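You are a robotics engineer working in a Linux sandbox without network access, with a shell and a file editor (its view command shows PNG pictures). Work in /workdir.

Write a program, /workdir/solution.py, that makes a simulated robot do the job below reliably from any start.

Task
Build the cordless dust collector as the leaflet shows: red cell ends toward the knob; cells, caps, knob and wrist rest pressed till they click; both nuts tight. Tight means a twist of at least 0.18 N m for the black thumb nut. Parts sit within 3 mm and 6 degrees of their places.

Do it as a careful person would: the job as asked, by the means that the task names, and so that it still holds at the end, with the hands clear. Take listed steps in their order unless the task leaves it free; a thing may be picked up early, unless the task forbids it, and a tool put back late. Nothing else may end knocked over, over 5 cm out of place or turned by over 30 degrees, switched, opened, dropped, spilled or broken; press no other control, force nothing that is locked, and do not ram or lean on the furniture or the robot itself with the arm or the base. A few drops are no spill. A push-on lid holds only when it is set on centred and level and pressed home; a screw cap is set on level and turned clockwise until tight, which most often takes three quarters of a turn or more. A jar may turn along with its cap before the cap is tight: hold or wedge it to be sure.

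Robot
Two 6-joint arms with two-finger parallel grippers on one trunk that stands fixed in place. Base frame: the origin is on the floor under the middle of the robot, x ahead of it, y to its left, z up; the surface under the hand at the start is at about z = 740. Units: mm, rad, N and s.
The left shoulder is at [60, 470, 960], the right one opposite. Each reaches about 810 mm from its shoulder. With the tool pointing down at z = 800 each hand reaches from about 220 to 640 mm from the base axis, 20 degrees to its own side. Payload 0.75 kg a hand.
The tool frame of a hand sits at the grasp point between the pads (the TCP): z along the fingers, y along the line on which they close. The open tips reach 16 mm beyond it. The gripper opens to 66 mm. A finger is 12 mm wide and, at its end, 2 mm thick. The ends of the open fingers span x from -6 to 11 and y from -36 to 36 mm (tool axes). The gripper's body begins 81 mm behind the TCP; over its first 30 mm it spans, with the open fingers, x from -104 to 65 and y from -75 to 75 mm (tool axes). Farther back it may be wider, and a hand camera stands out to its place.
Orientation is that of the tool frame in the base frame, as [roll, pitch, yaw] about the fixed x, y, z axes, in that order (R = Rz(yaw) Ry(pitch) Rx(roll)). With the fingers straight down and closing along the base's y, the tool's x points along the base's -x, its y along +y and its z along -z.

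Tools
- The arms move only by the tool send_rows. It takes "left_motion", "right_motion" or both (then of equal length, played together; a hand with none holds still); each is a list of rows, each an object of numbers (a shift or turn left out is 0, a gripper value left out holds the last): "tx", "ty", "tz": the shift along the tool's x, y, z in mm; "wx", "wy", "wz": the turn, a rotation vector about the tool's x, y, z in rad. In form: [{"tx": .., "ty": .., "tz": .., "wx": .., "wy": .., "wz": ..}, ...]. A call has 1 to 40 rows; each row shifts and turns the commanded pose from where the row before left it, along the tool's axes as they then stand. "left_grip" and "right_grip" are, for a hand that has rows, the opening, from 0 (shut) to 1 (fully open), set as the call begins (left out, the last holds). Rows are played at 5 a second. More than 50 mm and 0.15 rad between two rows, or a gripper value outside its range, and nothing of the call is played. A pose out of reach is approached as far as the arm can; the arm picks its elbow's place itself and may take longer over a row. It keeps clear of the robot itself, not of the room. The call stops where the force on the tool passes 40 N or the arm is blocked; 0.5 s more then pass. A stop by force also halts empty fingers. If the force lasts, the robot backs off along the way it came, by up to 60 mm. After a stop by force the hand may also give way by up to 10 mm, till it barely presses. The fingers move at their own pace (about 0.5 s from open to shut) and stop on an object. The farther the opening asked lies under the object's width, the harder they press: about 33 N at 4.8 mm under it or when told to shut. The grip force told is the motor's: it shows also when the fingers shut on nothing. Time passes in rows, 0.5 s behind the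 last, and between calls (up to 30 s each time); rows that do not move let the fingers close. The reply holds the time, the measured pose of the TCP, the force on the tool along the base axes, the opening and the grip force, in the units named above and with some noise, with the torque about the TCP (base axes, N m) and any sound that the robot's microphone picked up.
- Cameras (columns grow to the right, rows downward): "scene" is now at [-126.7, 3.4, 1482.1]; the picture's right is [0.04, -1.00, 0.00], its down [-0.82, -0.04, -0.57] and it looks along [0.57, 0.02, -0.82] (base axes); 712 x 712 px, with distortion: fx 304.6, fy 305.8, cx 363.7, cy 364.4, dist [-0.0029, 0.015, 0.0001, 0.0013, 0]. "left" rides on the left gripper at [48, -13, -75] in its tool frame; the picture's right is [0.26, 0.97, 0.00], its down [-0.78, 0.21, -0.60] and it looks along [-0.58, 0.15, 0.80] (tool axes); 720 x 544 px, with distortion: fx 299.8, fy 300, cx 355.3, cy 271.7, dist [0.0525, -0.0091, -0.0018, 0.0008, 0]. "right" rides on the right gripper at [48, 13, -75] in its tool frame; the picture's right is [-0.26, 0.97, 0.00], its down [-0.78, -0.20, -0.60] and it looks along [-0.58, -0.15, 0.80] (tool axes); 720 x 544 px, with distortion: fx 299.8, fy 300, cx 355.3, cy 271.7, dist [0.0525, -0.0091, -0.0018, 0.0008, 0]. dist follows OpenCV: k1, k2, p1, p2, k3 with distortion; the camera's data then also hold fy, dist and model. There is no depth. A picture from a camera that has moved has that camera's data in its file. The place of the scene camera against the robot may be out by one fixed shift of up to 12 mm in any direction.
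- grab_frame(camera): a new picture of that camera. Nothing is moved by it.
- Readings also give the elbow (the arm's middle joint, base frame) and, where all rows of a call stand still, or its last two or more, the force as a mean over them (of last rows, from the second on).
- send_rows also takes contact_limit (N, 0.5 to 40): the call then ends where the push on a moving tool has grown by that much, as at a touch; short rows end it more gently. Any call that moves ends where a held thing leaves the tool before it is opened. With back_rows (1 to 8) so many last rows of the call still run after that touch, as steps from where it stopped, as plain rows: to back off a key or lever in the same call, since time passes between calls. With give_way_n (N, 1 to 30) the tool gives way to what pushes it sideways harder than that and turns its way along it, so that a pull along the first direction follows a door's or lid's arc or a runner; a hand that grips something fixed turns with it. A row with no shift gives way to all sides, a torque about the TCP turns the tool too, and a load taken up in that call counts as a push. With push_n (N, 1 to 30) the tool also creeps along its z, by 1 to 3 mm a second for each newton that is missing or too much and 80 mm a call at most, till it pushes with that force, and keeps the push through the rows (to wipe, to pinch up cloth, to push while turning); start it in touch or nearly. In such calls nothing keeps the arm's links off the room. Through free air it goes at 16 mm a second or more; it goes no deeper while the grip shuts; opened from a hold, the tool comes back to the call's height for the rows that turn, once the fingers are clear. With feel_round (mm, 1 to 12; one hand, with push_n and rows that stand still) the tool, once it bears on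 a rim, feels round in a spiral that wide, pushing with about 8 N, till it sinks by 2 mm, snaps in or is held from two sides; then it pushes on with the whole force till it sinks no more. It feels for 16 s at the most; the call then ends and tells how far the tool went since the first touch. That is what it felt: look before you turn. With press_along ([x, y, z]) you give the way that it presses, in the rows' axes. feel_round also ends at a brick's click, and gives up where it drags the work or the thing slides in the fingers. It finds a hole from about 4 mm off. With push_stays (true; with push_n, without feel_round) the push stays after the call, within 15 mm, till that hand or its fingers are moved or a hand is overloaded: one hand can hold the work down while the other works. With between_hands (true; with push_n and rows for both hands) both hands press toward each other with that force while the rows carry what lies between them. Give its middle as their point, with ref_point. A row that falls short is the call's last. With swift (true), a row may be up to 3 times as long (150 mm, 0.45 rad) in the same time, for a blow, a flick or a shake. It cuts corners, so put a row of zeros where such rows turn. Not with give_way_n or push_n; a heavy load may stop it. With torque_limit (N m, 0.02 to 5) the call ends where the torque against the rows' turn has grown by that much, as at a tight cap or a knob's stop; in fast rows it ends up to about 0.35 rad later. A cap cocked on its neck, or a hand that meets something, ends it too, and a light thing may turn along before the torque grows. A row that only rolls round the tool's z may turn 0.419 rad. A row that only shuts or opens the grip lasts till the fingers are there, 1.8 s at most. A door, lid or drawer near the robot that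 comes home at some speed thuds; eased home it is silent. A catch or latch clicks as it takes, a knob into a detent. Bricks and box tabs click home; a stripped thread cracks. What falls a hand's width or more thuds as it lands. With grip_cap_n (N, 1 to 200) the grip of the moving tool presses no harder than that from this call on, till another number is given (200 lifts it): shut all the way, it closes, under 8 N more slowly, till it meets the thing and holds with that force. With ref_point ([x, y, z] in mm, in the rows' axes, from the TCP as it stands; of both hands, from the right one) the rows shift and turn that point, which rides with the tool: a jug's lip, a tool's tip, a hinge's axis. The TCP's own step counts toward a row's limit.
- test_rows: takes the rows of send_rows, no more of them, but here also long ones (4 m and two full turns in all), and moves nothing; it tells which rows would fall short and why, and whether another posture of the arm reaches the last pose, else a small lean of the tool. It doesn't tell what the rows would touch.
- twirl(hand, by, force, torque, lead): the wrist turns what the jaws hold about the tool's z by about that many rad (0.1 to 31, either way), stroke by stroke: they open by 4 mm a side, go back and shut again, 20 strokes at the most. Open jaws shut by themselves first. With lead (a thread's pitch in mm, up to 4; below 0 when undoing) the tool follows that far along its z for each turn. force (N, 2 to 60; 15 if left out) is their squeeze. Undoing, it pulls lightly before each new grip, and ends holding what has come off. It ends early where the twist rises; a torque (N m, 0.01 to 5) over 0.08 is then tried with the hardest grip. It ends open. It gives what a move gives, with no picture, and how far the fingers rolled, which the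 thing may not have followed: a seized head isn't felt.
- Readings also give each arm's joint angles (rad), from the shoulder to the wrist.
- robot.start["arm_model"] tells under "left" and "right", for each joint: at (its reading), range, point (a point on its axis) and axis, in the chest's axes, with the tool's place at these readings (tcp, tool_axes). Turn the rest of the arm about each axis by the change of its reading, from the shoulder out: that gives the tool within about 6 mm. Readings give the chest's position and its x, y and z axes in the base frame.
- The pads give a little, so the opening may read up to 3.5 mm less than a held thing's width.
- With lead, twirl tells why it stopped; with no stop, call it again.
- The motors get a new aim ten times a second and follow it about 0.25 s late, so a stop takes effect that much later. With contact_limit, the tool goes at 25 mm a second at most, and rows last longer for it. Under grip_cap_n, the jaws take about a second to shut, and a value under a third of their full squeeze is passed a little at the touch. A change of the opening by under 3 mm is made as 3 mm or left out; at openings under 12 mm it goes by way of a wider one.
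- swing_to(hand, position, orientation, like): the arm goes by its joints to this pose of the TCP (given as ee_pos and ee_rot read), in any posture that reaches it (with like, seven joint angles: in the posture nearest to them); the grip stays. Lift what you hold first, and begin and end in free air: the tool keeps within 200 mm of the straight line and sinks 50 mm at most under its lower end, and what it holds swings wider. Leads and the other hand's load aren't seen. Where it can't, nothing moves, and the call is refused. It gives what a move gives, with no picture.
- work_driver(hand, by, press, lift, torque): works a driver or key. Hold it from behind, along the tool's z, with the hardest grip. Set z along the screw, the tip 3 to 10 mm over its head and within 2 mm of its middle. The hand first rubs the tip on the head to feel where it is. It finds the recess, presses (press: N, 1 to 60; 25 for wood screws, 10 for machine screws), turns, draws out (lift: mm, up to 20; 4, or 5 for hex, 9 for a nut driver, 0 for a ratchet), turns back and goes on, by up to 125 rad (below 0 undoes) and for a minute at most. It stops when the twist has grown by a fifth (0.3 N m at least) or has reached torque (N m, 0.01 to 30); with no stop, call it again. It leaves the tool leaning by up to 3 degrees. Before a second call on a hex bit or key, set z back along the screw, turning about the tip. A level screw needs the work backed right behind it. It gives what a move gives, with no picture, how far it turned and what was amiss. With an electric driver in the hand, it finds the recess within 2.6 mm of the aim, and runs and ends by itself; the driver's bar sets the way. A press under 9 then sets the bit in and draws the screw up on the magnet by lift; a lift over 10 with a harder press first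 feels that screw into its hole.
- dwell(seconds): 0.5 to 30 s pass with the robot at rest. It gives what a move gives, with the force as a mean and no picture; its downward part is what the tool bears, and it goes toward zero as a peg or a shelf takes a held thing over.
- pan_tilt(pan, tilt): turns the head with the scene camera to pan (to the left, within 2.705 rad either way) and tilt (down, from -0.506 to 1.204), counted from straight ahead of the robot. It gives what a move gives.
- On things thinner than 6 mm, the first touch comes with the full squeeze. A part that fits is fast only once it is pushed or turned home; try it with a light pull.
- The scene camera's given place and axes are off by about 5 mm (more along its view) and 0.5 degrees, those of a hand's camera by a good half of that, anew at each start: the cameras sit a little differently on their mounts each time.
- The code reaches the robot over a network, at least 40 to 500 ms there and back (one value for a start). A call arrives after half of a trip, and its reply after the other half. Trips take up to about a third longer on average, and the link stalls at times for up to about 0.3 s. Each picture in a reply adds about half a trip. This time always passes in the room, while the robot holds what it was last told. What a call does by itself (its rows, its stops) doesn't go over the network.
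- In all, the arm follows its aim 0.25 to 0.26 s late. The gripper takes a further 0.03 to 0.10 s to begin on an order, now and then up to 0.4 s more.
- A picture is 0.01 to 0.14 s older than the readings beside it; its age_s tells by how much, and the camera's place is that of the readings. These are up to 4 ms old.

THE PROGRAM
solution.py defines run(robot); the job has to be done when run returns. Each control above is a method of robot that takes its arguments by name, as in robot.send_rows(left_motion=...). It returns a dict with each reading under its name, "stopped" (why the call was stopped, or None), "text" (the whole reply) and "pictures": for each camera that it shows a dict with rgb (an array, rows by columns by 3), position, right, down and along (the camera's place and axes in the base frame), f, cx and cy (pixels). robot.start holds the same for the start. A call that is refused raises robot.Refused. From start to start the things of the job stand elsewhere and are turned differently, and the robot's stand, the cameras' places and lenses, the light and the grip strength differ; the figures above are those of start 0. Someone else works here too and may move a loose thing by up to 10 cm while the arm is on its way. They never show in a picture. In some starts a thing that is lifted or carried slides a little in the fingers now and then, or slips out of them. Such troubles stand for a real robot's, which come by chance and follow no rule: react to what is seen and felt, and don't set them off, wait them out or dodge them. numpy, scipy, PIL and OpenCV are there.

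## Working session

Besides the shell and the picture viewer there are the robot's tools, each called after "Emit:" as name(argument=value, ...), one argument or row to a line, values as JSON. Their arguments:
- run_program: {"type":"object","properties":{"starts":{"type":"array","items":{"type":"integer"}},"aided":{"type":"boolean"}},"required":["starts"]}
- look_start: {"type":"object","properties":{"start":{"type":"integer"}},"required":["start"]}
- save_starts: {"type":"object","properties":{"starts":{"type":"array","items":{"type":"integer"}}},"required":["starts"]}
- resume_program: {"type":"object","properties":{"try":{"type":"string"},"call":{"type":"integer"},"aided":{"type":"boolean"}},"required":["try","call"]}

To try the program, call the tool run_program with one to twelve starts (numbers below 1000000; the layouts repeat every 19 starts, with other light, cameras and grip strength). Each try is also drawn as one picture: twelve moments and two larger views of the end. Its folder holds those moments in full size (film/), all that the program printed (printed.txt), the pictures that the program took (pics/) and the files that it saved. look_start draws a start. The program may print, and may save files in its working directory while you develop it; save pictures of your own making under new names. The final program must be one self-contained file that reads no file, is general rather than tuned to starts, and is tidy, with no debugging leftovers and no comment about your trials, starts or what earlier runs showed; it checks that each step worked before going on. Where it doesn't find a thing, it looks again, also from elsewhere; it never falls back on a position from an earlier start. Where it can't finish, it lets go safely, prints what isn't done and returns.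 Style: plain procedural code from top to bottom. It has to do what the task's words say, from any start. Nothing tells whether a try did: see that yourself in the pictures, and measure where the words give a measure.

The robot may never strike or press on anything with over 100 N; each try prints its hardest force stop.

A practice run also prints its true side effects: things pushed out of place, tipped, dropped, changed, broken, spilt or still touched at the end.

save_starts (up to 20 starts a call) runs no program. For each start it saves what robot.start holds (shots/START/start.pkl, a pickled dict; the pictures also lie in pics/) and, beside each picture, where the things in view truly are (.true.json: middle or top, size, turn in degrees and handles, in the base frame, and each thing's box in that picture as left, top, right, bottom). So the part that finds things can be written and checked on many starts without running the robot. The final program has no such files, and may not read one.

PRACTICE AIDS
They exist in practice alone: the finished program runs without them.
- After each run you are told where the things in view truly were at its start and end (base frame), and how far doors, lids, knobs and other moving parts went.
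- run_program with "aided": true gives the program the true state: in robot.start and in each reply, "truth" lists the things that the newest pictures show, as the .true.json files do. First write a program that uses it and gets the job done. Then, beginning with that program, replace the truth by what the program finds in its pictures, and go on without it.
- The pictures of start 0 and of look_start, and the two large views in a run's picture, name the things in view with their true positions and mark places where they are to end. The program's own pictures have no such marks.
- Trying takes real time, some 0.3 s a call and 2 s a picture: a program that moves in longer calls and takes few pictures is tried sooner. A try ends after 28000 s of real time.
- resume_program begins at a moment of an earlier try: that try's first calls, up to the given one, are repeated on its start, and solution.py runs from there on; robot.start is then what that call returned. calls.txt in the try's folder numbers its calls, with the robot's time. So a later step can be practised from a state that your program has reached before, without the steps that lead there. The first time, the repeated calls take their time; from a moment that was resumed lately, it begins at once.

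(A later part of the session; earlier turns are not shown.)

```bash
cd /workdir && cat src/c_shapes.py src/d_vision.py
```

```text
# ---------------------------------------------------------------- shapes, as sets of convex solids

def solid(points, colour, traced=True):
    """A convex solid; its outline is looked for in pictures if it is traced."""
    points = np.array(points, float)
    hull = ConvexHull(points)
    planes = hull.equations
    face, corner = np.nonzero(hull.neighbors > np.arange(len(planes))[:, None])
    sides = np.stack([planes[face], planes[hull.neighbors[face, corner]]], 1)
    ends = points[np.c_[hull.simplices[face, (corner + 1) % 3], hull.simplices[face, (corner + 2) % 3]]]
    bent = (sides[:, 0, :3] * sides[:, 1, :3]).sum(1) < 0.9999
    centre = (points.min(0) + points.max(0)) / 2
    return dict(planes=np.unique(planes.round(5), axis=0), ends=ends[bent], sides=sides[bent], colour=colour,
                traced=traced, points=points[hull.vertices], centre=centre, radius=norm(points - centre).max())


def block(x, y, levels, colour, traced=True):
    """A solid round (x, y) with rectangular sections, given as (half length, half width, height)."""
    return solid([(x + a * i, y + b * j, z) for a, b, z in levels for i in (-1, 1) for j in (-1, 1)], colour, traced)


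def box(x, y, half_x, half_y, low, high, colour, traced=True):
    return block(x, y, [(half_x, half_y, low), (half_x, half_y, high)], colour, traced)


def rings(x, y, levels, count=32):
    return [(x + r * np.cos(a), y + r * np.sin(a), z) for r, z in levels for a in np.arange(count) * 2 * PI / count]


def drum(x, y, radius, low, high, colour, traced=True):
    return solid(rings(x, y, [(radius, low), (radius, high)], 48 if radius > 20 else 32), colour, traced)


MOTOR_ROW, CELL_ROW, MIDDLE = 40.0, -54.0, -18.0
SHAFTS = [(MIDDLE + 68 * k, MOTOR_ROW) for k in (-1, 0, 1)]
STUDS = [(MIDDLE + 112.5 * k, MOTOR_ROW) for k in (-1, 1)]
BAYS = [(MIDDLE + 74 * k, CELL_ROW) for k in (-1, 0, 1)]
SPINDLE = (126.0, CELL_ROW)
PLATE = 20.0
SLOT_PITCH = 6.98


def base_shape():
    """The origin is the middle of the plate's top, x points to the knob and y to the motors."""
    shape = [block(0, 0, [(145, 90, -3.4), (144, 89, -1), (141.6, 86.6, 0)], 'white'),
             box(0, 0, 145, 90, -PLATE, -3.4, 'white', False), drum(*SPINDLE, 3, 0, 10, 'steel', False)]
    for x, y in SHAFTS:
        shape += [drum(x, y, 30.7, 0, 0.2, 'dark'), drum(x, y, 15.1, 0, 0.9, 'steel'),
                  drum(x, y, 13, 0, 11.5, 'grey', False), drum(x, y, 3, 0, 36, 'grey', False)]
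    for x, y in BAYS:
        shape += [box(x + 12, -73, 3.85, 1.05, 0, 0.1, 'red'), box(x + 12, -73, 1.05, 3.85, 0, 0.1, 'red')]
        for clip in (x - 24, x + 24):
            shape += [box(clip, y, 2.85, 12.23, 0, 3.5, 'dark')]
            shape += [box(clip, y + side, 2.85, 1.31, 0, 12.85, 'dark') for side in (-10.92, 10.92)]
    for k in (-1, 1):
        shape += [box(MIDDLE + 37 * k, CELL_ROW, 2.25, 7.65, 0, 17.6, 'dark'),
                  box(MIDDLE + 114.4 * k, CELL_ROW, 3.9, 24.13, 0, 15.8, 'dark')]
    return shape + [drum(x, y, 2.9, 0, 86.5, 'steel') for x, y in STUDS]


def dome(radius, height, across, up, colour):
    levels = [(radius - across * (1 - np.cos(t)), height - up * (1 - np.sin(t))) for t in np.linspace(0, PI / 2, 6)]
    return [solid(rings(0, 0, [(radius, 0)] + levels, 24), colour)]


def frame(outer_x, outer_y, inner_x, inner_y, low, high, colour):
    return [piece for k in (-0.5, 0.5) for piece in
            (box(0, k * (outer_y + inner_y), outer_x, (outer_y - inner_y) / 2, low, high, colour),
             box(k * (outer_x + inner_x), 0, (outer_x - inner_x) / 2, outer_y, low, high, colour))]


BLADE = [(x, y, z - t) for x, y, z in ((12, 3.76, 8.16), (12, -3.05, -0.6), (29.2, 9.79, 5.66), (29.5, -9.79, 2.74)) for t in (0, 1)]
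CUSHION = [(120 - 6.8 * (1 - np.cos(t)), 27 - 6.8 * (1 - np.cos(t)), 46 - 7.8 * (1 - np.sin(t))) for t in np.linspace(0, PI / 2, 4)]

# A part's origin is the middle of its foot; that of a cell lies on its axis, with x toward the red end.
SHAPES = {
    'base': base_shape(),
    'tray': frame(166.8, 134, 162.8, 130, 0, 12.3, 'face') + [box(0, 0, 165, 132, 0, 4, 'face', False)],
    'rotor': [drum(0, 0, 12.98, 0, 17.9, 'dark'), drum(0, 0, 13, 17.9, 18, 'face'), drum(0, 0, 3.27, 18, 18.05, 'hole')]
             + [solid(apply(rz(k * 2 * PI / 7), BLADE), 'dark') for k in range(7)],
    'cap': dome(8.8, 14, 5.1, 5.05, 'orange'),
    'cell': [solid(apply(ry(PI / 2), rings(0, 0, [(8.2, -32.5), (8.83, -31.8), (8.83, 19.6)])), 'green'),
             solid(apply(ry(PI / 2), rings(0, 0, [(8.83, 19.6), (8.83, 30.1), (8.2, 30.8)])), 'red')],
    'knob': dome(11.9, 19.7, 6.4, 7.0, 'mint'),
    'rest': [box(0, 0, 121.5, 28, 0.5, 34.9, 'grey'), block(0, 0, [(120, 27, 34.9)] + CUSHION, 'pink')],
    'housing': frame(122, 42.3, 103, 38.5, 0.5, 71.9, 'mint') + frame(122, 42.3, 103, 38.5, 71.9, 72, 'face')
               + [piece for k in (-1, 1) for piece in (drum(112.5 * k, 0, 3.65, 72, 72.05, 'hole'), box(0, 36.4 * k, 103, 2.5, 42, 45.5, 'mint'))],
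    'filter': frame(101.2, 37, 96.8, 33.7, 0.8, 11.1, 'blue') + [box(0, 0, 21.6, 2.85, 9, 24, 'blue'), box(0, 0, 100, 35, 1, 8, 'grey', False)],
    'grille': [box(0, 0, 122.3, 42.4, 0, 2.3, 'steel'), box(0, 0, 100, 4.7, 0, 2.5, 'steel'), box(0, 0, 19.3, 2.8, 2.3, 17.3, 'grey')]
              + [box(SLOT_PITCH * k, 0, 1.45, 35.3, 2.3, 2.35, 'dark', k % 4 == 2) for k in range(-14, 15)]
              + [drum(112.5 * k, 0, 3.65, 2.3, 2.35, 'face') for k in (-1, 1)],
    'nut': [drum(0, 0, 12.9, 1.9, 14, 'dark'), drum(0, 0, 3.25, 14, 14.05, 'hole')]}

# A finger in the tool's axes, y counted from its pad.
FINGER_TIP = [(-1.94, 0, 17.29), (7.76, 0, 17.29), (7.76, 2.48, 17.29), (-1.94, 2.48, 17.29)]
FINGER = FINGER_TIP + [(-26.14, 6.67, -50), (17.94, 23.03, -32), (17, 5, -32), (-18, 23, -32)]
FINGER_ROOT = [(x, y, z) for x, z in ((-27, -50), (21, -32), (31, -50), (24, -68), (-27, -68)) for y in (8, 25)]


def finger_points(points, opening, side):
    return (np.array(points, float) + [0, opening / 2, 0]) * [1, side, 1]


# ---------------------------------------------------------------- pictures

# The hand cameras in the tool's axes as drawn; the fingertips in their pictures tell where they truly sit.
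MOUNT = {'left': pose_of([48.1, -12.74, -74.6, -0.5434, -0.4187, 1.2638]),
         'right': pose_of([48.47, 12.92, -74.94, -0.4481, -0.5827, 1.7585])}

# Weights of red, green and blue that come out higher on a colour than on what lies around it, and the least that counts.
TINT = {'dark': (-0.33, -0.34, -0.33, -255), 'hole': (-0.33, -0.34, -0.33, -255), 'white': (-1, 0, 1, -255), 'red': (0.8, -0.8, 0, 0),
        'orange': (0.8, 0, -0.8, 0), 'green': (-0.9, 1.5, -0.6, 0), 'mint': (-1.3, 2.3, -1, 0), 'pink': (1.6, -2.4, 0.8, 0),
        'blue': (-1, 0, 1, 0), 'face': (0, 0, 0, 0), 'steel': (0, 0, 0, 0), 'grey': (0, 0, 0, 0)}

things = []


def project(view, points):
    """Pixels of points given in the camera's axes."""
    depth = np.maximum(points[..., 2], 1e-3)
    x, y = points[..., 0] / depth, points[..., 1] / depth
    k1, k2, p1, p2, k3 = view['dist']
    r2 = np.minimum(x * x + y * y, 3.0)
    bulge = 1 + r2 * (k1 + r2 * (k2 + r2 * k3))
    return np.stack([view['f'] * (x * bulge + 2 * p1 * x * y + p2 * (r2 + 2 * x * x)) + view['cx'],
                     view['fy'] * (y * bulge + p1 * (r2 + 2 * y * y) + 2 * p2 * x * y) + view['cy']], -1)


def pixels(view, points):
    return project(view, apply(inv(view['camera']), points))


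def sample(image, spots, outside=None):
    border = dict(borderMode=cv2.BORDER_REPLICATE) if outside is None else dict(borderValue=outside)
    return cv2.remap(image, spots.astype(np.float32), None, cv2.INTER_LINEAR, **border)


def finger_mask(view, mount, opening):
    mask = np.zeros(view['rgb'].shape[:2], np.uint8)
    for side in (-1, 1):
        for piece in (FINGER, FINGER_ROOT):
            points = apply(inv(mount), finger_points(piece, opening, side))
            points = np.vstack([points + (other - points) * t for other in points for t in (0, 0.25, 0.5)])
            spots = project(view, points[points[:, 2] > 3]).clip(-3000, 3000)
            cv2.fillConvexPoly(mask, cv2.convexHull(spots.astype(np.int32)), 1)
    return cv2.dilate(mask, np.ones((9, 9)))


def view_of(picture, hand=None):
    """A picture with its camera's true pose and a mask over the fingers."""
    view = dict(picture, hand=hand, camera=at(*picture['position']))
    u, _, vt = np.linalg.svd(np.array([picture['right'], picture['down'], picture['along']]).T)
    view['camera'][:3, :3] = u @ vt
    view['smooth'] = cv2.GaussianBlur(picture['rgb'].astype(np.float32), (0, 0), 0.6)
    view['mask'] = np.zeros(picture['rgb'].shape[:2], np.uint8)
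    if hand:
        arm = arms[hand]
        read = forward(hand, arm['q'])
        crept = joints_for(hand, at(*(picture['position'] - (read @ MOUNT[hand])[:3, 3])) @ read)
        arm['q'] = arm['q'] if crept is None else crept
        view.update(q=arm['q'], camera=tool(hand) @ arm['mount'], mask=finger_mask(view, arm['mount'], arm['opening']))
    return view


def look(robot, camera):
    return view_of(robot.grab_frame(camera=camera)['pictures'][camera], camera if camera in HANDS else None)


def finger_edges(view, mount):
    """Pixels along three sharp edges of each open finger, and the outward directions there."""
    points, along, signs = [], [], []
    for side in (1, -1):
        corners = finger_points(FINGER, FULL_OPENING, side)
        for a, b, shares, sign in ((0, 4, np.linspace(0.03, 0.9, 14), -1), (0, 1, np.linspace(0.2, 0.8, 6), 1),
                                   (2, 5, np.linspace(0.03, 0.6, 14), 1)):
            points += [corners[a] + (corners[b] - corners[a]) * t for t in shares]
            along += [(corners[b] - corners[a]) * 0.01 * sign * side] * len(shares)
    spots = project(view, apply(inv(mount), points))
    way = project(view, apply(inv(mount), np.add(points, along))) - spots
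    return np.array(points), spots, np.c_[way[:, 1], -way[:, 0]] / norm(way)[:, None]


def find_mount(view, hand):
    """Where a hand's camera sits, from its picture of the open fingers; also the share of edges that agree."""
    light = view['rgb'].max(2).astype(np.float32)
    points, _, outward = finger_edges(view, MOUNT[hand])
    steps = np.arange(-9, 9.1, 0.75)
    shifts = np.array(np.meshgrid(steps, steps, steps)).reshape(3, -1).T
    spots = project(view, apply(inv(MOUNT[hand]), points - shifts[:, None]))
    soft = cv2.GaussianBlur(light, (0, 0), 1.5)
    rise = sample(soft, spots + 4 * outward) - sample(soft, spots - 4 * outward)
    found = np.r_[shifts[rise.clip(0, 60).mean(1).argmax()], 0, 0, 0]

    def mount(v):
        return at(*v[:3]) @ MOUNT[hand] @ pose_of(np.r_[0, 0, 0, v[3:]])

    for width in (10, 6, 4, 3, 2):
        _, spots, outward = finger_edges(view, mount(found))
        steps = np.arange(-width - 1, width + 1.01, 0.25)
        profile = sample(cv2.GaussianBlur(light, (0, 0), 0.7), spots[:, None] + outward[:, None] * steps[:, None])
        rise = profile[:, 8:] - profile[:, :-8]
        edge, clear = spots + outward * steps[4:-4][rise.argmax(1), None], rise.max(1) > 30

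        def errors(v):
            miss = ((finger_edges(view, mount(v))[1] - edge) * outward).sum(1) * clear
            return np.r_[miss, v[:3] / 12, v[3:] / 0.02]

        fitted = least_squares(errors, found, loss='cauchy', f_scale=width / 4, x_scale=[1, 1, 1, 0.01, 0.01, 0.01])
        found = fitted.x
    return mount(found), np.mean(clear & (abs(fitted.fun[:-6]) < 1))


def first_hit(shape, origin, rays):
    """Along each ray, the distance to the nearest solid (in ray lengths) and that solid's number."""
    nearest, which = np.full(len(rays), np.inf), np.full(len(rays), -1)
    units = rays / norm(rays)[:, None]
    for number, piece in enumerate(shape):
        to_centre = piece['centre'] - origin
        near = np.nonzero(to_centre @ to_centre - (units @ to_centre) ** 2 < piece['radius'] ** 2)[0]
        if len(near):
            slope = rays[near] @ piece['planes'][:, :3].T + 1e-12
            cut = -(piece['planes'][:, :3] @ origin + piece['planes'][:, 3]) / slope
            enter, leave = np.where(slope < 0, cut, -np.inf).max(1), np.where(slope > 0, cut, np.inf).min(1)
            hit = (enter < leave) & (enter > 0) & (enter < nearest[near])
            nearest[near[hit]], which[near[hit]] = enter[hit], number
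    return nearest, which


def colour_seen(thing, pose, origin, points):
    """The colour that the model of the scene shows toward each point, and whether it is the thing's own."""
    nearest, colour, own = np.full(len(points), np.inf), np.full(len(points), '', 'U8'), np.zeros(len(points), bool)
    for other, place in [(thing, pose)] + [(t, t['pose']) for t in things if t is not thing and t['pose'] is not None]:
        shape = SHAPES[other['kind']]
        eye = apply(inv(place), origin)
        distance, which = first_hit(shape, eye, apply(inv(place), points) - eye)
        closer = distance < nearest
        nearest[closer], own[closer] = distance[closer], other is thing
        colour[closer] = np.array([piece['colour'] for piece in shape])[which[closer]]
    return colour, own, nearest


def outline(view, thing, pose, gap=5.0, masked=True):
    """Points on the visible outlines of a thing's colours, with their pixels and the outward directions there."""
    to_camera = inv(view['camera']) @ pose
    eye = inv(to_camera)[:3, 3]
    ends, bulge, colour = [], [], []
    for piece in SHAPES[thing['kind']]:
        if piece['traced']:
            facing = piece['sides'][..., :3] @ eye + piece['sides'][..., 3] > 0
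            rim = facing[:, 0] != facing[:, 1]
            ends.append(piece['ends'][rim])
            bulge.append(piece['sides'][rim, :, :3].sum(1))
            colour += [piece['colour']] * rim.sum()
    ends, bulge, colour = np.vstack(ends), np.vstack(bulge), np.array(colour)
    along = ends[:, 1] - ends[:, 0]
    middle = ends.mean(1) - eye
    length = np.minimum(norm(np.cross(along, middle)) / norm(middle) ** 2 * view['f'] / gap, 50)
    marks = np.arange(0.5, length.sum())
    edge = np.searchsorted(np.cumsum(length), marks)
    points = ends[edge, 1] - along[edge] * ((np.cumsum(length)[edge] - marks) / length[edge])[:, None]
    out = np.cross(points - eye, along[edge])
    out *= (np.sign((out * bulge[edge]).sum(1)) * norm(points - eye) / view['f'] / (norm(out) + 1e-9))[:, None]
    local = apply(to_camera, points)
    spots = project(view, local)
    keep = (local[:, 2] > 20) & (norm(local[:, :2]) < 1.7 * local[:, 2])
    if masked and len(spots):
        keep &= sample(view['mask'], spots[None], outside=9)[0] == 0
    points, out, spots, colour, along = points[keep], out[keep], spots[keep], colour[edge][keep], along[edge][keep]
    probes = apply(pose, np.vstack([points - 0.1 * out, points - 1.3 * out, points + 1.3 * out]))
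    seen, own, reach = [np.reshape(a, (3, -1)) for a in colour_seen(thing, pose, view['camera'][:3, 3], probes)]
    keep = own[0] & (reach[0] > 0.93) & (seen[0] == colour) & (seen[1] == colour) & (seen[2] != colour)
    way = project(view, apply(to_camera, points + 0.1 * along / norm(along)[:, None])) - spots
    normal = np.c_[-way[:, 1], way[:, 0]] / (norm(way)[:, None] + 1e-12)
    normal *= np.sign((normal * (project(view, apply(to_camera, points + out)) - spots)).sum(1))[:, None]
    tint = np.array([TINT[c] for c in colour[keep]], np.float32).reshape(-1, 4)
    return dict(points=points[keep], spots=spots[keep], normal=normal[keep], tint=tint, colour=colour[keep])


def contrast(inside, outside, tint):
    """How much more the inside has of a tint than the outside; without a tint, how much they differ at all."""
    within, beyond = [np.maximum((side * tint[..., :3]).sum(-1), tint[..., 3]) for side in (inside, outside)]
    tinted = np.where(tint.any(-1), within - beyond, norm(inside - outside) * 0.6)
    return tinted / (np.maximum(inside.mean(-1), outside.mean(-1)) + 30)


def scan(view, thing, poses, blur):
    """The one among many poses at which the thing's outline agrees best with the picture."""
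    poses = np.array(poses)
    edges = outline(view, thing, poses[len(poses) // 2], gap=8, masked=False)
    if len(edges['points']) < 6:
        return poses[len(poses) // 2]
    pick = slice(None, None, len(edges['points']) // 300 + 1)
    to_camera = inv(view['camera']) @ poses
    spots = project(view, edges['points'][pick] @ to_camera[:, :3, :3].transpose(0, 2, 1) + to_camera[:, None, :3, 3])
    soft, reach = cv2.GaussianBlur(view['smooth'], (0, 0), blur), edges['normal'][pick] * (1 + blur)
    agree = contrast(sample(soft, spots - reach), sample(soft, spots + reach), edges['tint'][pick]).clip(0, 0.25)
    shown = sample(view['mask'], spots, outside=9) == 0
    return poses[((agree * shown).sum(1) / np.maximum(shown.sum(1), 0.7 * shown[len(poses) // 2].sum() + 1)).argmax()]


def find_edges(view, edges, width):
    """How far out along its normal each outline point's edge lies in the picture, and whether there is one."""
    steps = np.arange(-width - 1.5, width + 1.51, 0.5)
    spots = edges['spots'][:, None] + edges['normal'][:, None] * steps[:, None]
    profile = cv2.remap(view['smooth'], spots.astype(np.float32), None, cv2.INTER_CUBIC, borderMode=cv2.BORDER_REPLICATE)
    tint, steps = edges['tint'][:, None], steps[2:-2]
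    change = profile[:, :-4] - profile[:, 4:]
    sharp = np.where(tint.any(-1), (change * tint[..., :3]).sum(-1), norm(change))
    strength = contrast(profile[:, :-4], profile[:, 4:], tint)
    peak = (sharp[:, 1:-1] >= sharp[:, :-2]) & (sharp[:, 1:-1] > sharp[:, 2:])
    peak &= sample(view['mask'], spots[:, 3:-3], outside=9) == 0
    worth = peak * strength[:, 1:-1].clip(0, 0.3) * np.exp(-0.5 * (steps[1:-1] / (1.2 * width)) ** 2)
    row, best = np.arange(len(worth)), worth.argmax(1) + 1
    before, top, after = sharp[row, best - 1], sharp[row, best], sharp[row, best + 1]
    offset = steps[best] + 0.25 * np.clip((before - after) / (before - 2 * top + after - 1e-9), -2, 2)
    return offset, worth.max(1) > 0.045


def fit(view, thing, pose, doubt, widths=(8, 5, 3, 2), axes=np.eye(4)):
    """Refine a pose, doubted by so much along and about some axes on the thing, until its outline lies on the edges.

    Returns the pose with the share and the number of outline points that agree.
    """
    prior, doubt = pose, np.array(doubt, float)
    for width in widths:
        edges = outline(view, thing, pose)
        if len(edges['points']) < 8:
            return dict(pose=prior, share=0.0, count=0)
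        offset, clear = find_edges(view, edges, width)
        points, normal = apply(inv(axes), edges['points']), edges['normal']
        target = edges['spots'] + normal * offset[:, None]
        for _ in range(4):
            to_camera = inv(view['camera']) @ pose @ axes
            nudged = [points] + [points + 0.01 * e for e in np.eye(3)] + [points + 1e-4 * np.cross(e, points) for e in np.eye(3)]
            miss = ((project(view, apply(to_camera, nudged)) - target) * normal).sum(-1)
            slopes = (miss[1:] - miss[0]).T / np.repeat([0.01, 1e-4], 3)
            weight = clear / (1 + (miss[0] / (0.25 * width)) ** 2) / (0.4 * width) ** 2
            firmness = slopes.T @ (slopes * weight[:, None])
            pull = slopes.T @ (weight * miss[0]) + vector_of(inv(prior @ axes) @ pose @ axes) / doubt ** 2
            pose = pose @ axes @ pose_of(-np.linalg.solve(firmness + np.diag(doubt ** -2), pull)) @ inv(axes)
        agree = clear & (abs(miss[0]) < 1.2)
    return dict(pose=pose_of(vector_of(pose)), share=agree.mean(), count=agree.sum())
```

```bash
cd /workdir && cat src/e_find.py src/f_moves.py
```

```text
# ---------------------------------------------------------------- finding things roughly, in a picture laid flat on the table

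CELL = 2.0
WOOD = np.array([214, 190, 150])
MAP_X, MAP_Y = np.meshgrid(np.arange(190, 840, CELL), np.arange(-640, 680, CELL), indexing='ij')

room = {}

# Red over green and green over blue, in percent of the brightness, and how widely these spread.
HUES = {'orange': (40, 32, 14), 'green': (-35, 26, 20), 'red': (62, -1, 26), 'mint': (-17, 6, 10), 'pink': (13, -3, 7),
        'blue': (-26, -28, 24), 'wood': (11, 19.5, 9), 'plain': (1, 2, 13)}

# Per kind: the height it is seen at, the turn after which it repeats (0: round), the least score, and its patches as
# (look, weight, x, y, half length, half width, breadth if only a rim).
PATTERNS = {
    'base': (20, 2 * PI, 0.5, [('white', 0.8, 0, -10, 138, 14, 0), ('white', 0.4, 0, 0, 142, 87, 8), ('white', -0.7, 0, 0, 165, 110, 10)]
             + [('white', -0.25, x, y, 22, 22, 8) for x, y in SHAFTS]
             + [('white', -0.1, MIDDLE + k * 115.9, CELL_ROW, 5, 20, 0) for k in (-1, 1)]),
    'housing': (43, PI, 0.35, [('mint', 1, 0, 0, 124, 60, 0), ('mint', -0.7, 0, 0, 150, 92, 16)]),
    'rest': (44, PI, 0.3, [('pink', 1, 0, 0, 116, 24, 0), ('pink', -1, 0, 0, 140, 50, 14)]),
    'tray': (9, PI, 0.25, [('warm', -1, 0, 0, 166, 133, 8), ('warm', 1, 0, 0, 177, 144, 8)]),
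    'filter': (22, PI, 0.12, [('blue', 1, 0, 0, 103, 39, 7), ('blue', 0.2, 0, 0, 20, 6, 0), ('blue', -0.7, 0, 0, 120, 56, 10),
                              ('blue', -0.5, 0, 0, 88, 24, 8)]),
    'grille': (14, PI, 0.35, [(name, 0.25, 0, y, 100, 17, 0) for y in (-20, 20) for name in ('slots', 'dark')]
               + [('slots', -0.3, 0, 0, 124, 56, 16), ('dark', -0.3, 0, 0, 134, 54, 10)]),
    'rotor': (6, 0, 0.4, [('dark', 0.4, 0, 0, 14, 14, 0), ('dark', 0.6, 0, 0, 26, 26, 10), ('dark', -1, 0, 0, 46, 46, 8)]),
    'cell': (13, 2 * PI, 0.4, [('green', 1, -5, 0, 25, 6, 0), ('red', 0.6, 28, 0, 4, 6, 0), ('green', -1, 0, 0, 42, 22, 8)]),
    'cap': (11, 0, 0.25, [('orange', 1, 0, 0, 6, 6, 0), ('orange', -1, 0, 0, 20, 20, 6)]),
    'knob': (14, 0, 0.25, [('mint', 1, 0, 0, 8, 8, 0), ('mint', -1, 0, 0, 26, 26, 7)]),
    'nut': (9, 0, 0.4, [('dark', 1, 0, 0, 11, 11, 0), ('dark', -1, 0, 0, 26, 26, 6)])}


def balanced(view):
    """A view with its colours evened out, so that the table top looks the same in any light."""
    spots = pixels(view, np.dstack([MAP_X, MAP_Y, 0 * MAP_X + TABLE]))[::6, ::6]
    colours = sample(view['smooth'], spots)[(sample(view['mask'], spots, outside=9) == 0) & room['bare'][::6, ::6]]
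    colours = colours[colours.mean(1) > 100]
    if len(colours) < 30:
        return view
    order = np.argsort((colours[:, 0] - colours[:, 2]) / colours.mean(1))
    wood = np.median(colours[order[int(0.6 * len(order)):int(0.9 * len(order))]], 0)
    return dict(view, smooth=view['smooth'] * (WOOD / wood).astype(np.float32))


def looks_like(view, name):
    """How much each pixel has a certain look, from 0 to 1."""
    rgb = view['smooth']
    light = rgb.mean(2) / WOOD.mean()
    if name in HUES:
        u, v, spread = HUES[name]
        scale = 100 / (rgb.mean(2) + 10)
        miss = np.hypot(scale * (rgb[..., 0] - rgb[..., 1]) - u, scale * (rgb[..., 1] - rgb[..., 2]) - v)
        return np.clip(1.6 - miss / spread, 0, 1) * np.clip((light - (0.72 if name == 'wood' else 0.3)) / 0.13, 0, 1)
    if name == 'warm':
        return np.clip((rgb[..., 0] - rgb[..., 2]) / (rgb.mean(2) + 10) / 0.1 - 1.8, 0, 1) + 0.5 * looks_like(view, 'mint')
    if name == 'white':
        return np.clip((rgb[..., 2] / WOOD.mean() - 0.8) / 0.2, 0, 1) * looks_like(view, 'plain')
    if name == 'dark':
        return np.clip((0.9 - light) / 0.25, 0, 1) * np.clip(2 - np.ptp(rgb, axis=2) / 28, 0, 1)
    raw = view['rgb'].mean(2)
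    grain = cv2.blur(abs(raw - cv2.blur(raw, (3, 3))) / (raw + 20), (3, 3))
    return np.clip(grain / 0.03 - 0.3, 0, 1) * np.clip((1 - cv2.blur(light, (3, 3))) / 0.15, 0, 1) * looks_like(view, 'plain')


def laid_flat(view, name, height):
    spots = pixels(view, np.dstack([MAP_X, MAP_Y, 0 * MAP_X + TABLE + height]))
    return sample((looks_like(view, name) * (view['mask'] == 0)).astype(np.float32), spots, outside=0)


def patch(x, y, half_x, half_y, rim, yaw, reach):
    """A patch of a pattern as a filter that averages over it; round where there is no yaw."""
    a, b = np.meshgrid(*[np.arange(-reach, reach + 1) * CELL] * 2, indexing='ij')
    if yaw is None:
        depth = half_x - np.hypot(a, b)
    else:
        c, s = np.cos(yaw), np.sin(yaw)
        depth = np.minimum(half_x - abs(c * a + s * b - x), half_y - abs(c * b - s * a - y))
    cover = np.clip(depth / CELL + 0.5, 0, 1) * (np.clip((rim - depth) / CELL + 0.5, 0, 1) if rim else 1)
    return cover / cover.sum()


def cells_of(points):
    """Row and column in the map under each point."""
    spots = np.round((np.asarray(points)[..., :2] - [MAP_X[0, 0], MAP_Y[0, 0]]) / CELL).astype(np.int32)
    return spots[..., 0].clip(0, MAP_X.shape[0] - 1), spots[..., 1].clip(0, MAP_X.shape[1] - 1)


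def paint(chart, points, value):
    return cv2.fillConvexPoly(chart, cv2.convexHull(np.stack(cells_of(points)[::-1], -1)), float(value))


def disc(radius):
    return cv2.getStructuringElement(cv2.MORPH_ELLIPSE, (2 * round(radius / CELL) + 1,) * 2)


def distance_from(area):
    return cv2.distanceTransform((~area).astype(np.uint8), cv2.DIST_L2, 5).clip(0, 1000) * CELL


def corners_of(thing):
    return apply(thing['pose'], np.vstack([piece['points'] for piece in SHAPES[thing['kind']]]))


def covered(solids, margin, eye=None):
    """The part of the map that some solids, given by their corners, stand on and hide from an eye."""
    chart = np.zeros(MAP_X.shape, np.uint8)
    for corners in solids:
        if eye is not None:
            corners = np.vstack([corners, eye + (corners - eye) * (TABLE - eye[2]) / (corners[:, 2:] - eye[2])])
        paint(chart, corners, 1)
    return distance_from(chart > 0) <= margin


def spot(view, kind, taken, count):
    """The likeliest places (x, y, yaw) of a kind of thing, outside the taken part of the map and not sought in vain before."""
    height, period, least, patches = PATTERNS[kind]
    maps = {name: laid_flat(view, name, height) for name in {p[0] for p in patches}}
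    reach = int(max(np.hypot(abs(p[2]) + p[4], abs(p[3]) + p[5]) for p in patches) / CELL) + 1
    best, best_yaw = np.full(MAP_X.shape, -9.0), np.zeros(MAP_X.shape)
    for yaw in np.arange(0, period, np.radians(4)) if period else [None]:
        score = sum(cv2.filter2D(flat, -1, sum(p[1] * patch(*p[2:], yaw, reach) for p in patches if p[0] == name),
                                 borderType=cv2.BORDER_CONSTANT) for name, flat in maps.items())
        for miss in room['misses']:
            if miss['kind'] == kind and (yaw is None or abs(wrap((yaw - yaw_of(miss['pose'])) * 2 * PI / period)) < 0.25):
                score[np.hypot(MAP_X - miss['pose'][0, 3], MAP_Y - miss['pose'][1, 3]) < 12] = -9
        best_yaw[score > best] = yaw or 0
        best = np.maximum(best, score)
    best[taken] = -9
    found = []
    while len(found) < count and best.max() > least:
        i = np.unravel_index(best.argmax(), best.shape)
        found.append((MAP_X[i], MAP_Y[i], best_yaw[i]))
        best[covered([corners_of(dict(kind=kind, pose=at(MAP_X[i], MAP_Y[i]) @ rz(best_yaw[i])))], reach / 2)] = -9
    return found


# ---------------------------------------------------------------- getting about, and calibrating the arms

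CLEAR = TABLE + 150


def stance(x, y, z, heading, lean=0.0):
    """The tool pointing down, leaning toward its heading, with the camera on the side that faces away from it."""
    return at(x, y, z) @ rz(heading) @ ry(PI - lean)


def bearing(hand, point):
    return np.arctan2(point[1] - SHOULDER[hand][1], point[0] - SHOULDER[hand][0])


def raised(hand, pose, height):
    """Joint readings with the tool at least that high, drawn in toward the shoulder as far as needed."""
    pose, away = at(z=max(0, height - pose[2, 3])) @ pose, bearing(hand, pose[:3, 3])
    for draw in range(0, 200, 4):
        q = readings_for(hand, at(-draw * np.cos(away), -draw * np.sin(away)) @ pose, False)
        if q is not None and q[2] > LOWEST[2] + 0.1:
            return q
    raise Trouble('a pose is out of reach')


def between(start, end):
    count = int(np.max(abs(end - start) / [0.06, 0.06, 0.08, 0.1, 0.1, 0.13])) + 1
    return [start + (end - start) * i / count for i in range(1, count + 1)]


def rise(robot, hand, height=CLEAR, **options):
    """Go straight up to a height, and make sure of the commanded pose there."""
    arm, pose = arms[hand], tool(hand)
    if pose[2, 3] < height - 12:
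        follow(robot, hand, [raised(hand, pose, z) for z in np.linspace(pose[2, 3], height, int((height - pose[2, 3]) / 25) + 2)[1:]],
               **options)
    if not arm['synced']:
        swing(robot, hand, arm['q'])


def level_way(hand, start, end):
    """Joint readings between two postures, on which the tool turns about the upright, so that what it holds stays level."""
    first, steps = tool(hand, start), between(start, end)
    change, wound = tool(hand, end) @ inv(first), SIDE[hand] * ((end - start)[0] - (end - start)[5])
    turn = wound + wrap(yaw_of(change) - wound)
    tilt, path = vector_of(rz(-turn) @ change) * [0, 0, 0, 1, 1, 1], [start]
    for i, q in enumerate(steps[:-1], 1):
        facing = rz(turn * i / len(steps)) @ pose_of(tilt * i / len(steps)) @ at(*-first[:3, 3]) @ first
        path.append(readings_for(hand, at(*apply(tool(hand, q), [0, 0, -WRIST])) @ facing @ at(z=WRIST), False))
    return list(np.unwrap(path, axis=0)[1:].clip(LOWEST, HIGHEST)) + [end]


def safe_height(hand, pose):
    """How high the TCP has to be for the tool, and for what it holds, to pass over everything."""
    arm = arms[hand]
    if arm['holding'] is None:
        return CLEAR
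    corners = corners_of(dict(arm['holding'], pose=pose @ arm['hold'])) - pose[:3, 3]
    return max(CLEAR, TABLE + PLATE + 100 + np.max(0.2 * norm(corners[:, :2]) - corners[:, 2]))


def travel(robot, hand, goal, **options):
    """Go up, over and down to a pose, with the other arm out of the way."""
    arm = arms[hand]
    end = readings_for(hand, goal, False)
    if end is None:
        raise Trouble('a pose is out of reach')
    for other in HANDS:
        if other != hand and not arms[other]['parked']:
            park(robot, other)
    rise(robot, hand, safe_height(hand, tool(hand)))
    arm['parked'] = False
    height = safe_height(hand, goal)
    path = [raised(hand, tool(hand, q), safe_height(hand, tool(hand, q))) for q in level_way(hand, arm['q'], raised(hand, goal, height))]
    drop = height - goal[2, 3]
    if drop > 0:
        path += [raised(hand, goal, z) for z in np.linspace(height, goal[2, 3], int(drop / 25) + 2)[1:-1]]
    stopped = follow(robot, hand, path[:None if drop > 0 else -1] + [end.clip(LOWEST, HIGHEST)], **options)['stopped']
    if stopped:
        raise Trouble(f'the {hand} arm was stopped: {stopped}')


def park(robot, hand):
    """Fold an arm to its own side, out of the scene camera's view of the table."""
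    arm = arms[hand]
    rise(robot, hand)
    rest = np.array([-0.45, -0.25, 1.85, 0, 1.54, np.clip(arm['q'][5], -1.6, 1.6)])
    follow(robot, hand, between(arm['q'], rest))
    arm['parked'] = True


def gaze(hand, point, height, roll, least_lean=0.0):
    """A pose of the tool, that high above a point, from which its camera sees the point well."""
    away = bearing(hand, point)
    for lean in np.arange(least_lean, 1.2, 0.05):
        pose = stance(*point, away, lean) @ rz(SIDE[hand] * roll) @ at(x=-15, z=-height / np.cos(lean))
        q = readings_for(hand, pose)
        if q is not None and q[2] > 0.55:
            return pose
    return None


def look_down(robot, point, height):
    """A view of a point from above, by the nearer hand that gets there; None if neither does."""
    for hand in sorted(HANDS, key=lambda hand: norm(SHOULDER[hand] - point)):
        pose = gaze(hand, point, height, 0)
        if pose is not None:
            travel(robot, hand, pose, opening=FULL_OPENING)
            return look(robot, hand)
    return None


def calibrate(base, sightings):
    """Fit each arm's joint offsets, shoulder and camera mount, and the base's place, to what the cameras saw of the base."""
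    doubt = np.r_[8, 8, 0.1, [0.025, 0.008, 0.012, 0.05, 0.035, 0.045, 4, 4, 2.5, 0.6, 0.4, 1.5, 0.007, 0.007, 0.007] * 2]
    first, start = {hand: arms[hand]['mount'] for hand in HANDS}, base['pose']

    def errors(scaled):
        v = scaled * doubt
        base['pose'] = at(v[0], v[1]) @ start @ rz(v[2])
        for hand, own in zip(HANDS, v[3:].reshape(2, -1)):
            arms[hand].update(offset=own[:6], shift=own[6:9], mount=at(*own[9:12]) @ first[hand] @ pose_of(np.r_[0, 0, 0, own[12:]]))
        misses = [vector_of(inv(tool(hand, q)) @ base['pose'] @ inv(arms[hand]['mount'] @ seen)) for hand, q, seen in sightings]
        return np.r_[np.ravel(misses / np.repeat([0.4, 0.002], 3)), scaled]

    return errors(least_squares(errors, np.zeros(len(doubt)), loss='soft_l1', f_scale=2.5).x)[:-len(doubt)].reshape(-1, 6)


def learn_arms(robot, base):
    """Look at the base from several sides with each hand, and calibrate."""
    sightings = []
    for hand in HANDS:
        seen = 0
        for roll, height, lean, aside in ((0, 190, 0, 0), (-2.3, 150, 0.5, 40), (-1.1, 135, 0, -40), (1.1, 150, 0.45, -40),
                                          (2.4, 135, 0, 40), (0.5, 170, 0.3, 0), (-0.5, 170, 0.1, 0), (-1.7, 170, 0.2, 0)):
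            pose = gaze(hand, apply(base['pose'], [aside, 0, 0]), height, roll, lean)
            if pose is None or seen == 5:
                continue
            travel(robot, hand, pose)
            view = look(robot, hand)
            turns = np.arange(-0.15, 0.151, 0.015)
            rough = scan(view, base, [view['camera'] @ pose_of([0, 0, 0, a, b, c]) @ inv(view['camera']) @ base['pose']
                                      for c in (-0.08, -0.04, 0, 0.04, 0.08) for a in turns for b in turns], 2)
            found = fit(view, base, rough, [15, 15, 15, 0.1, 0.1, 0.1], (16, 10, 6, 4, 3, 2))
            if found['share'] > 0.7 and found['count'] > 70:
                sightings.append((hand, view['q'], inv(view['camera']) @ found['pose']))
                seen += 1
        if seen < 3:
            raise Trouble(f'the {hand} camera could not make out the base')
    return calibrate(base, sightings)


def wake(robot):
    for hand in HANDS:
        arms[hand] = dict(offset=np.zeros(6), shift=np.zeros(3), trim=np.zeros(6), mount=MOUNT[hand], synced=False,
                          parked=False, holding=None, clicked=False)
    note(robot.start)
    things.clear()
    SHAPES['base'] = base_shape()
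    shares = {}
    for hand in HANDS:
        arms[hand]['mount'], shares[hand] = find_mount(view_of(robot.start['pictures'][hand], hand), hand)
    for hand in HANDS:
        park(robot, hand)
        if shares[hand] < 0.85:
            mount, share = find_mount(look(robot, hand), hand)
            arms[hand]['mount'] = mount if share > shares[hand] else arms[hand]['mount']
```

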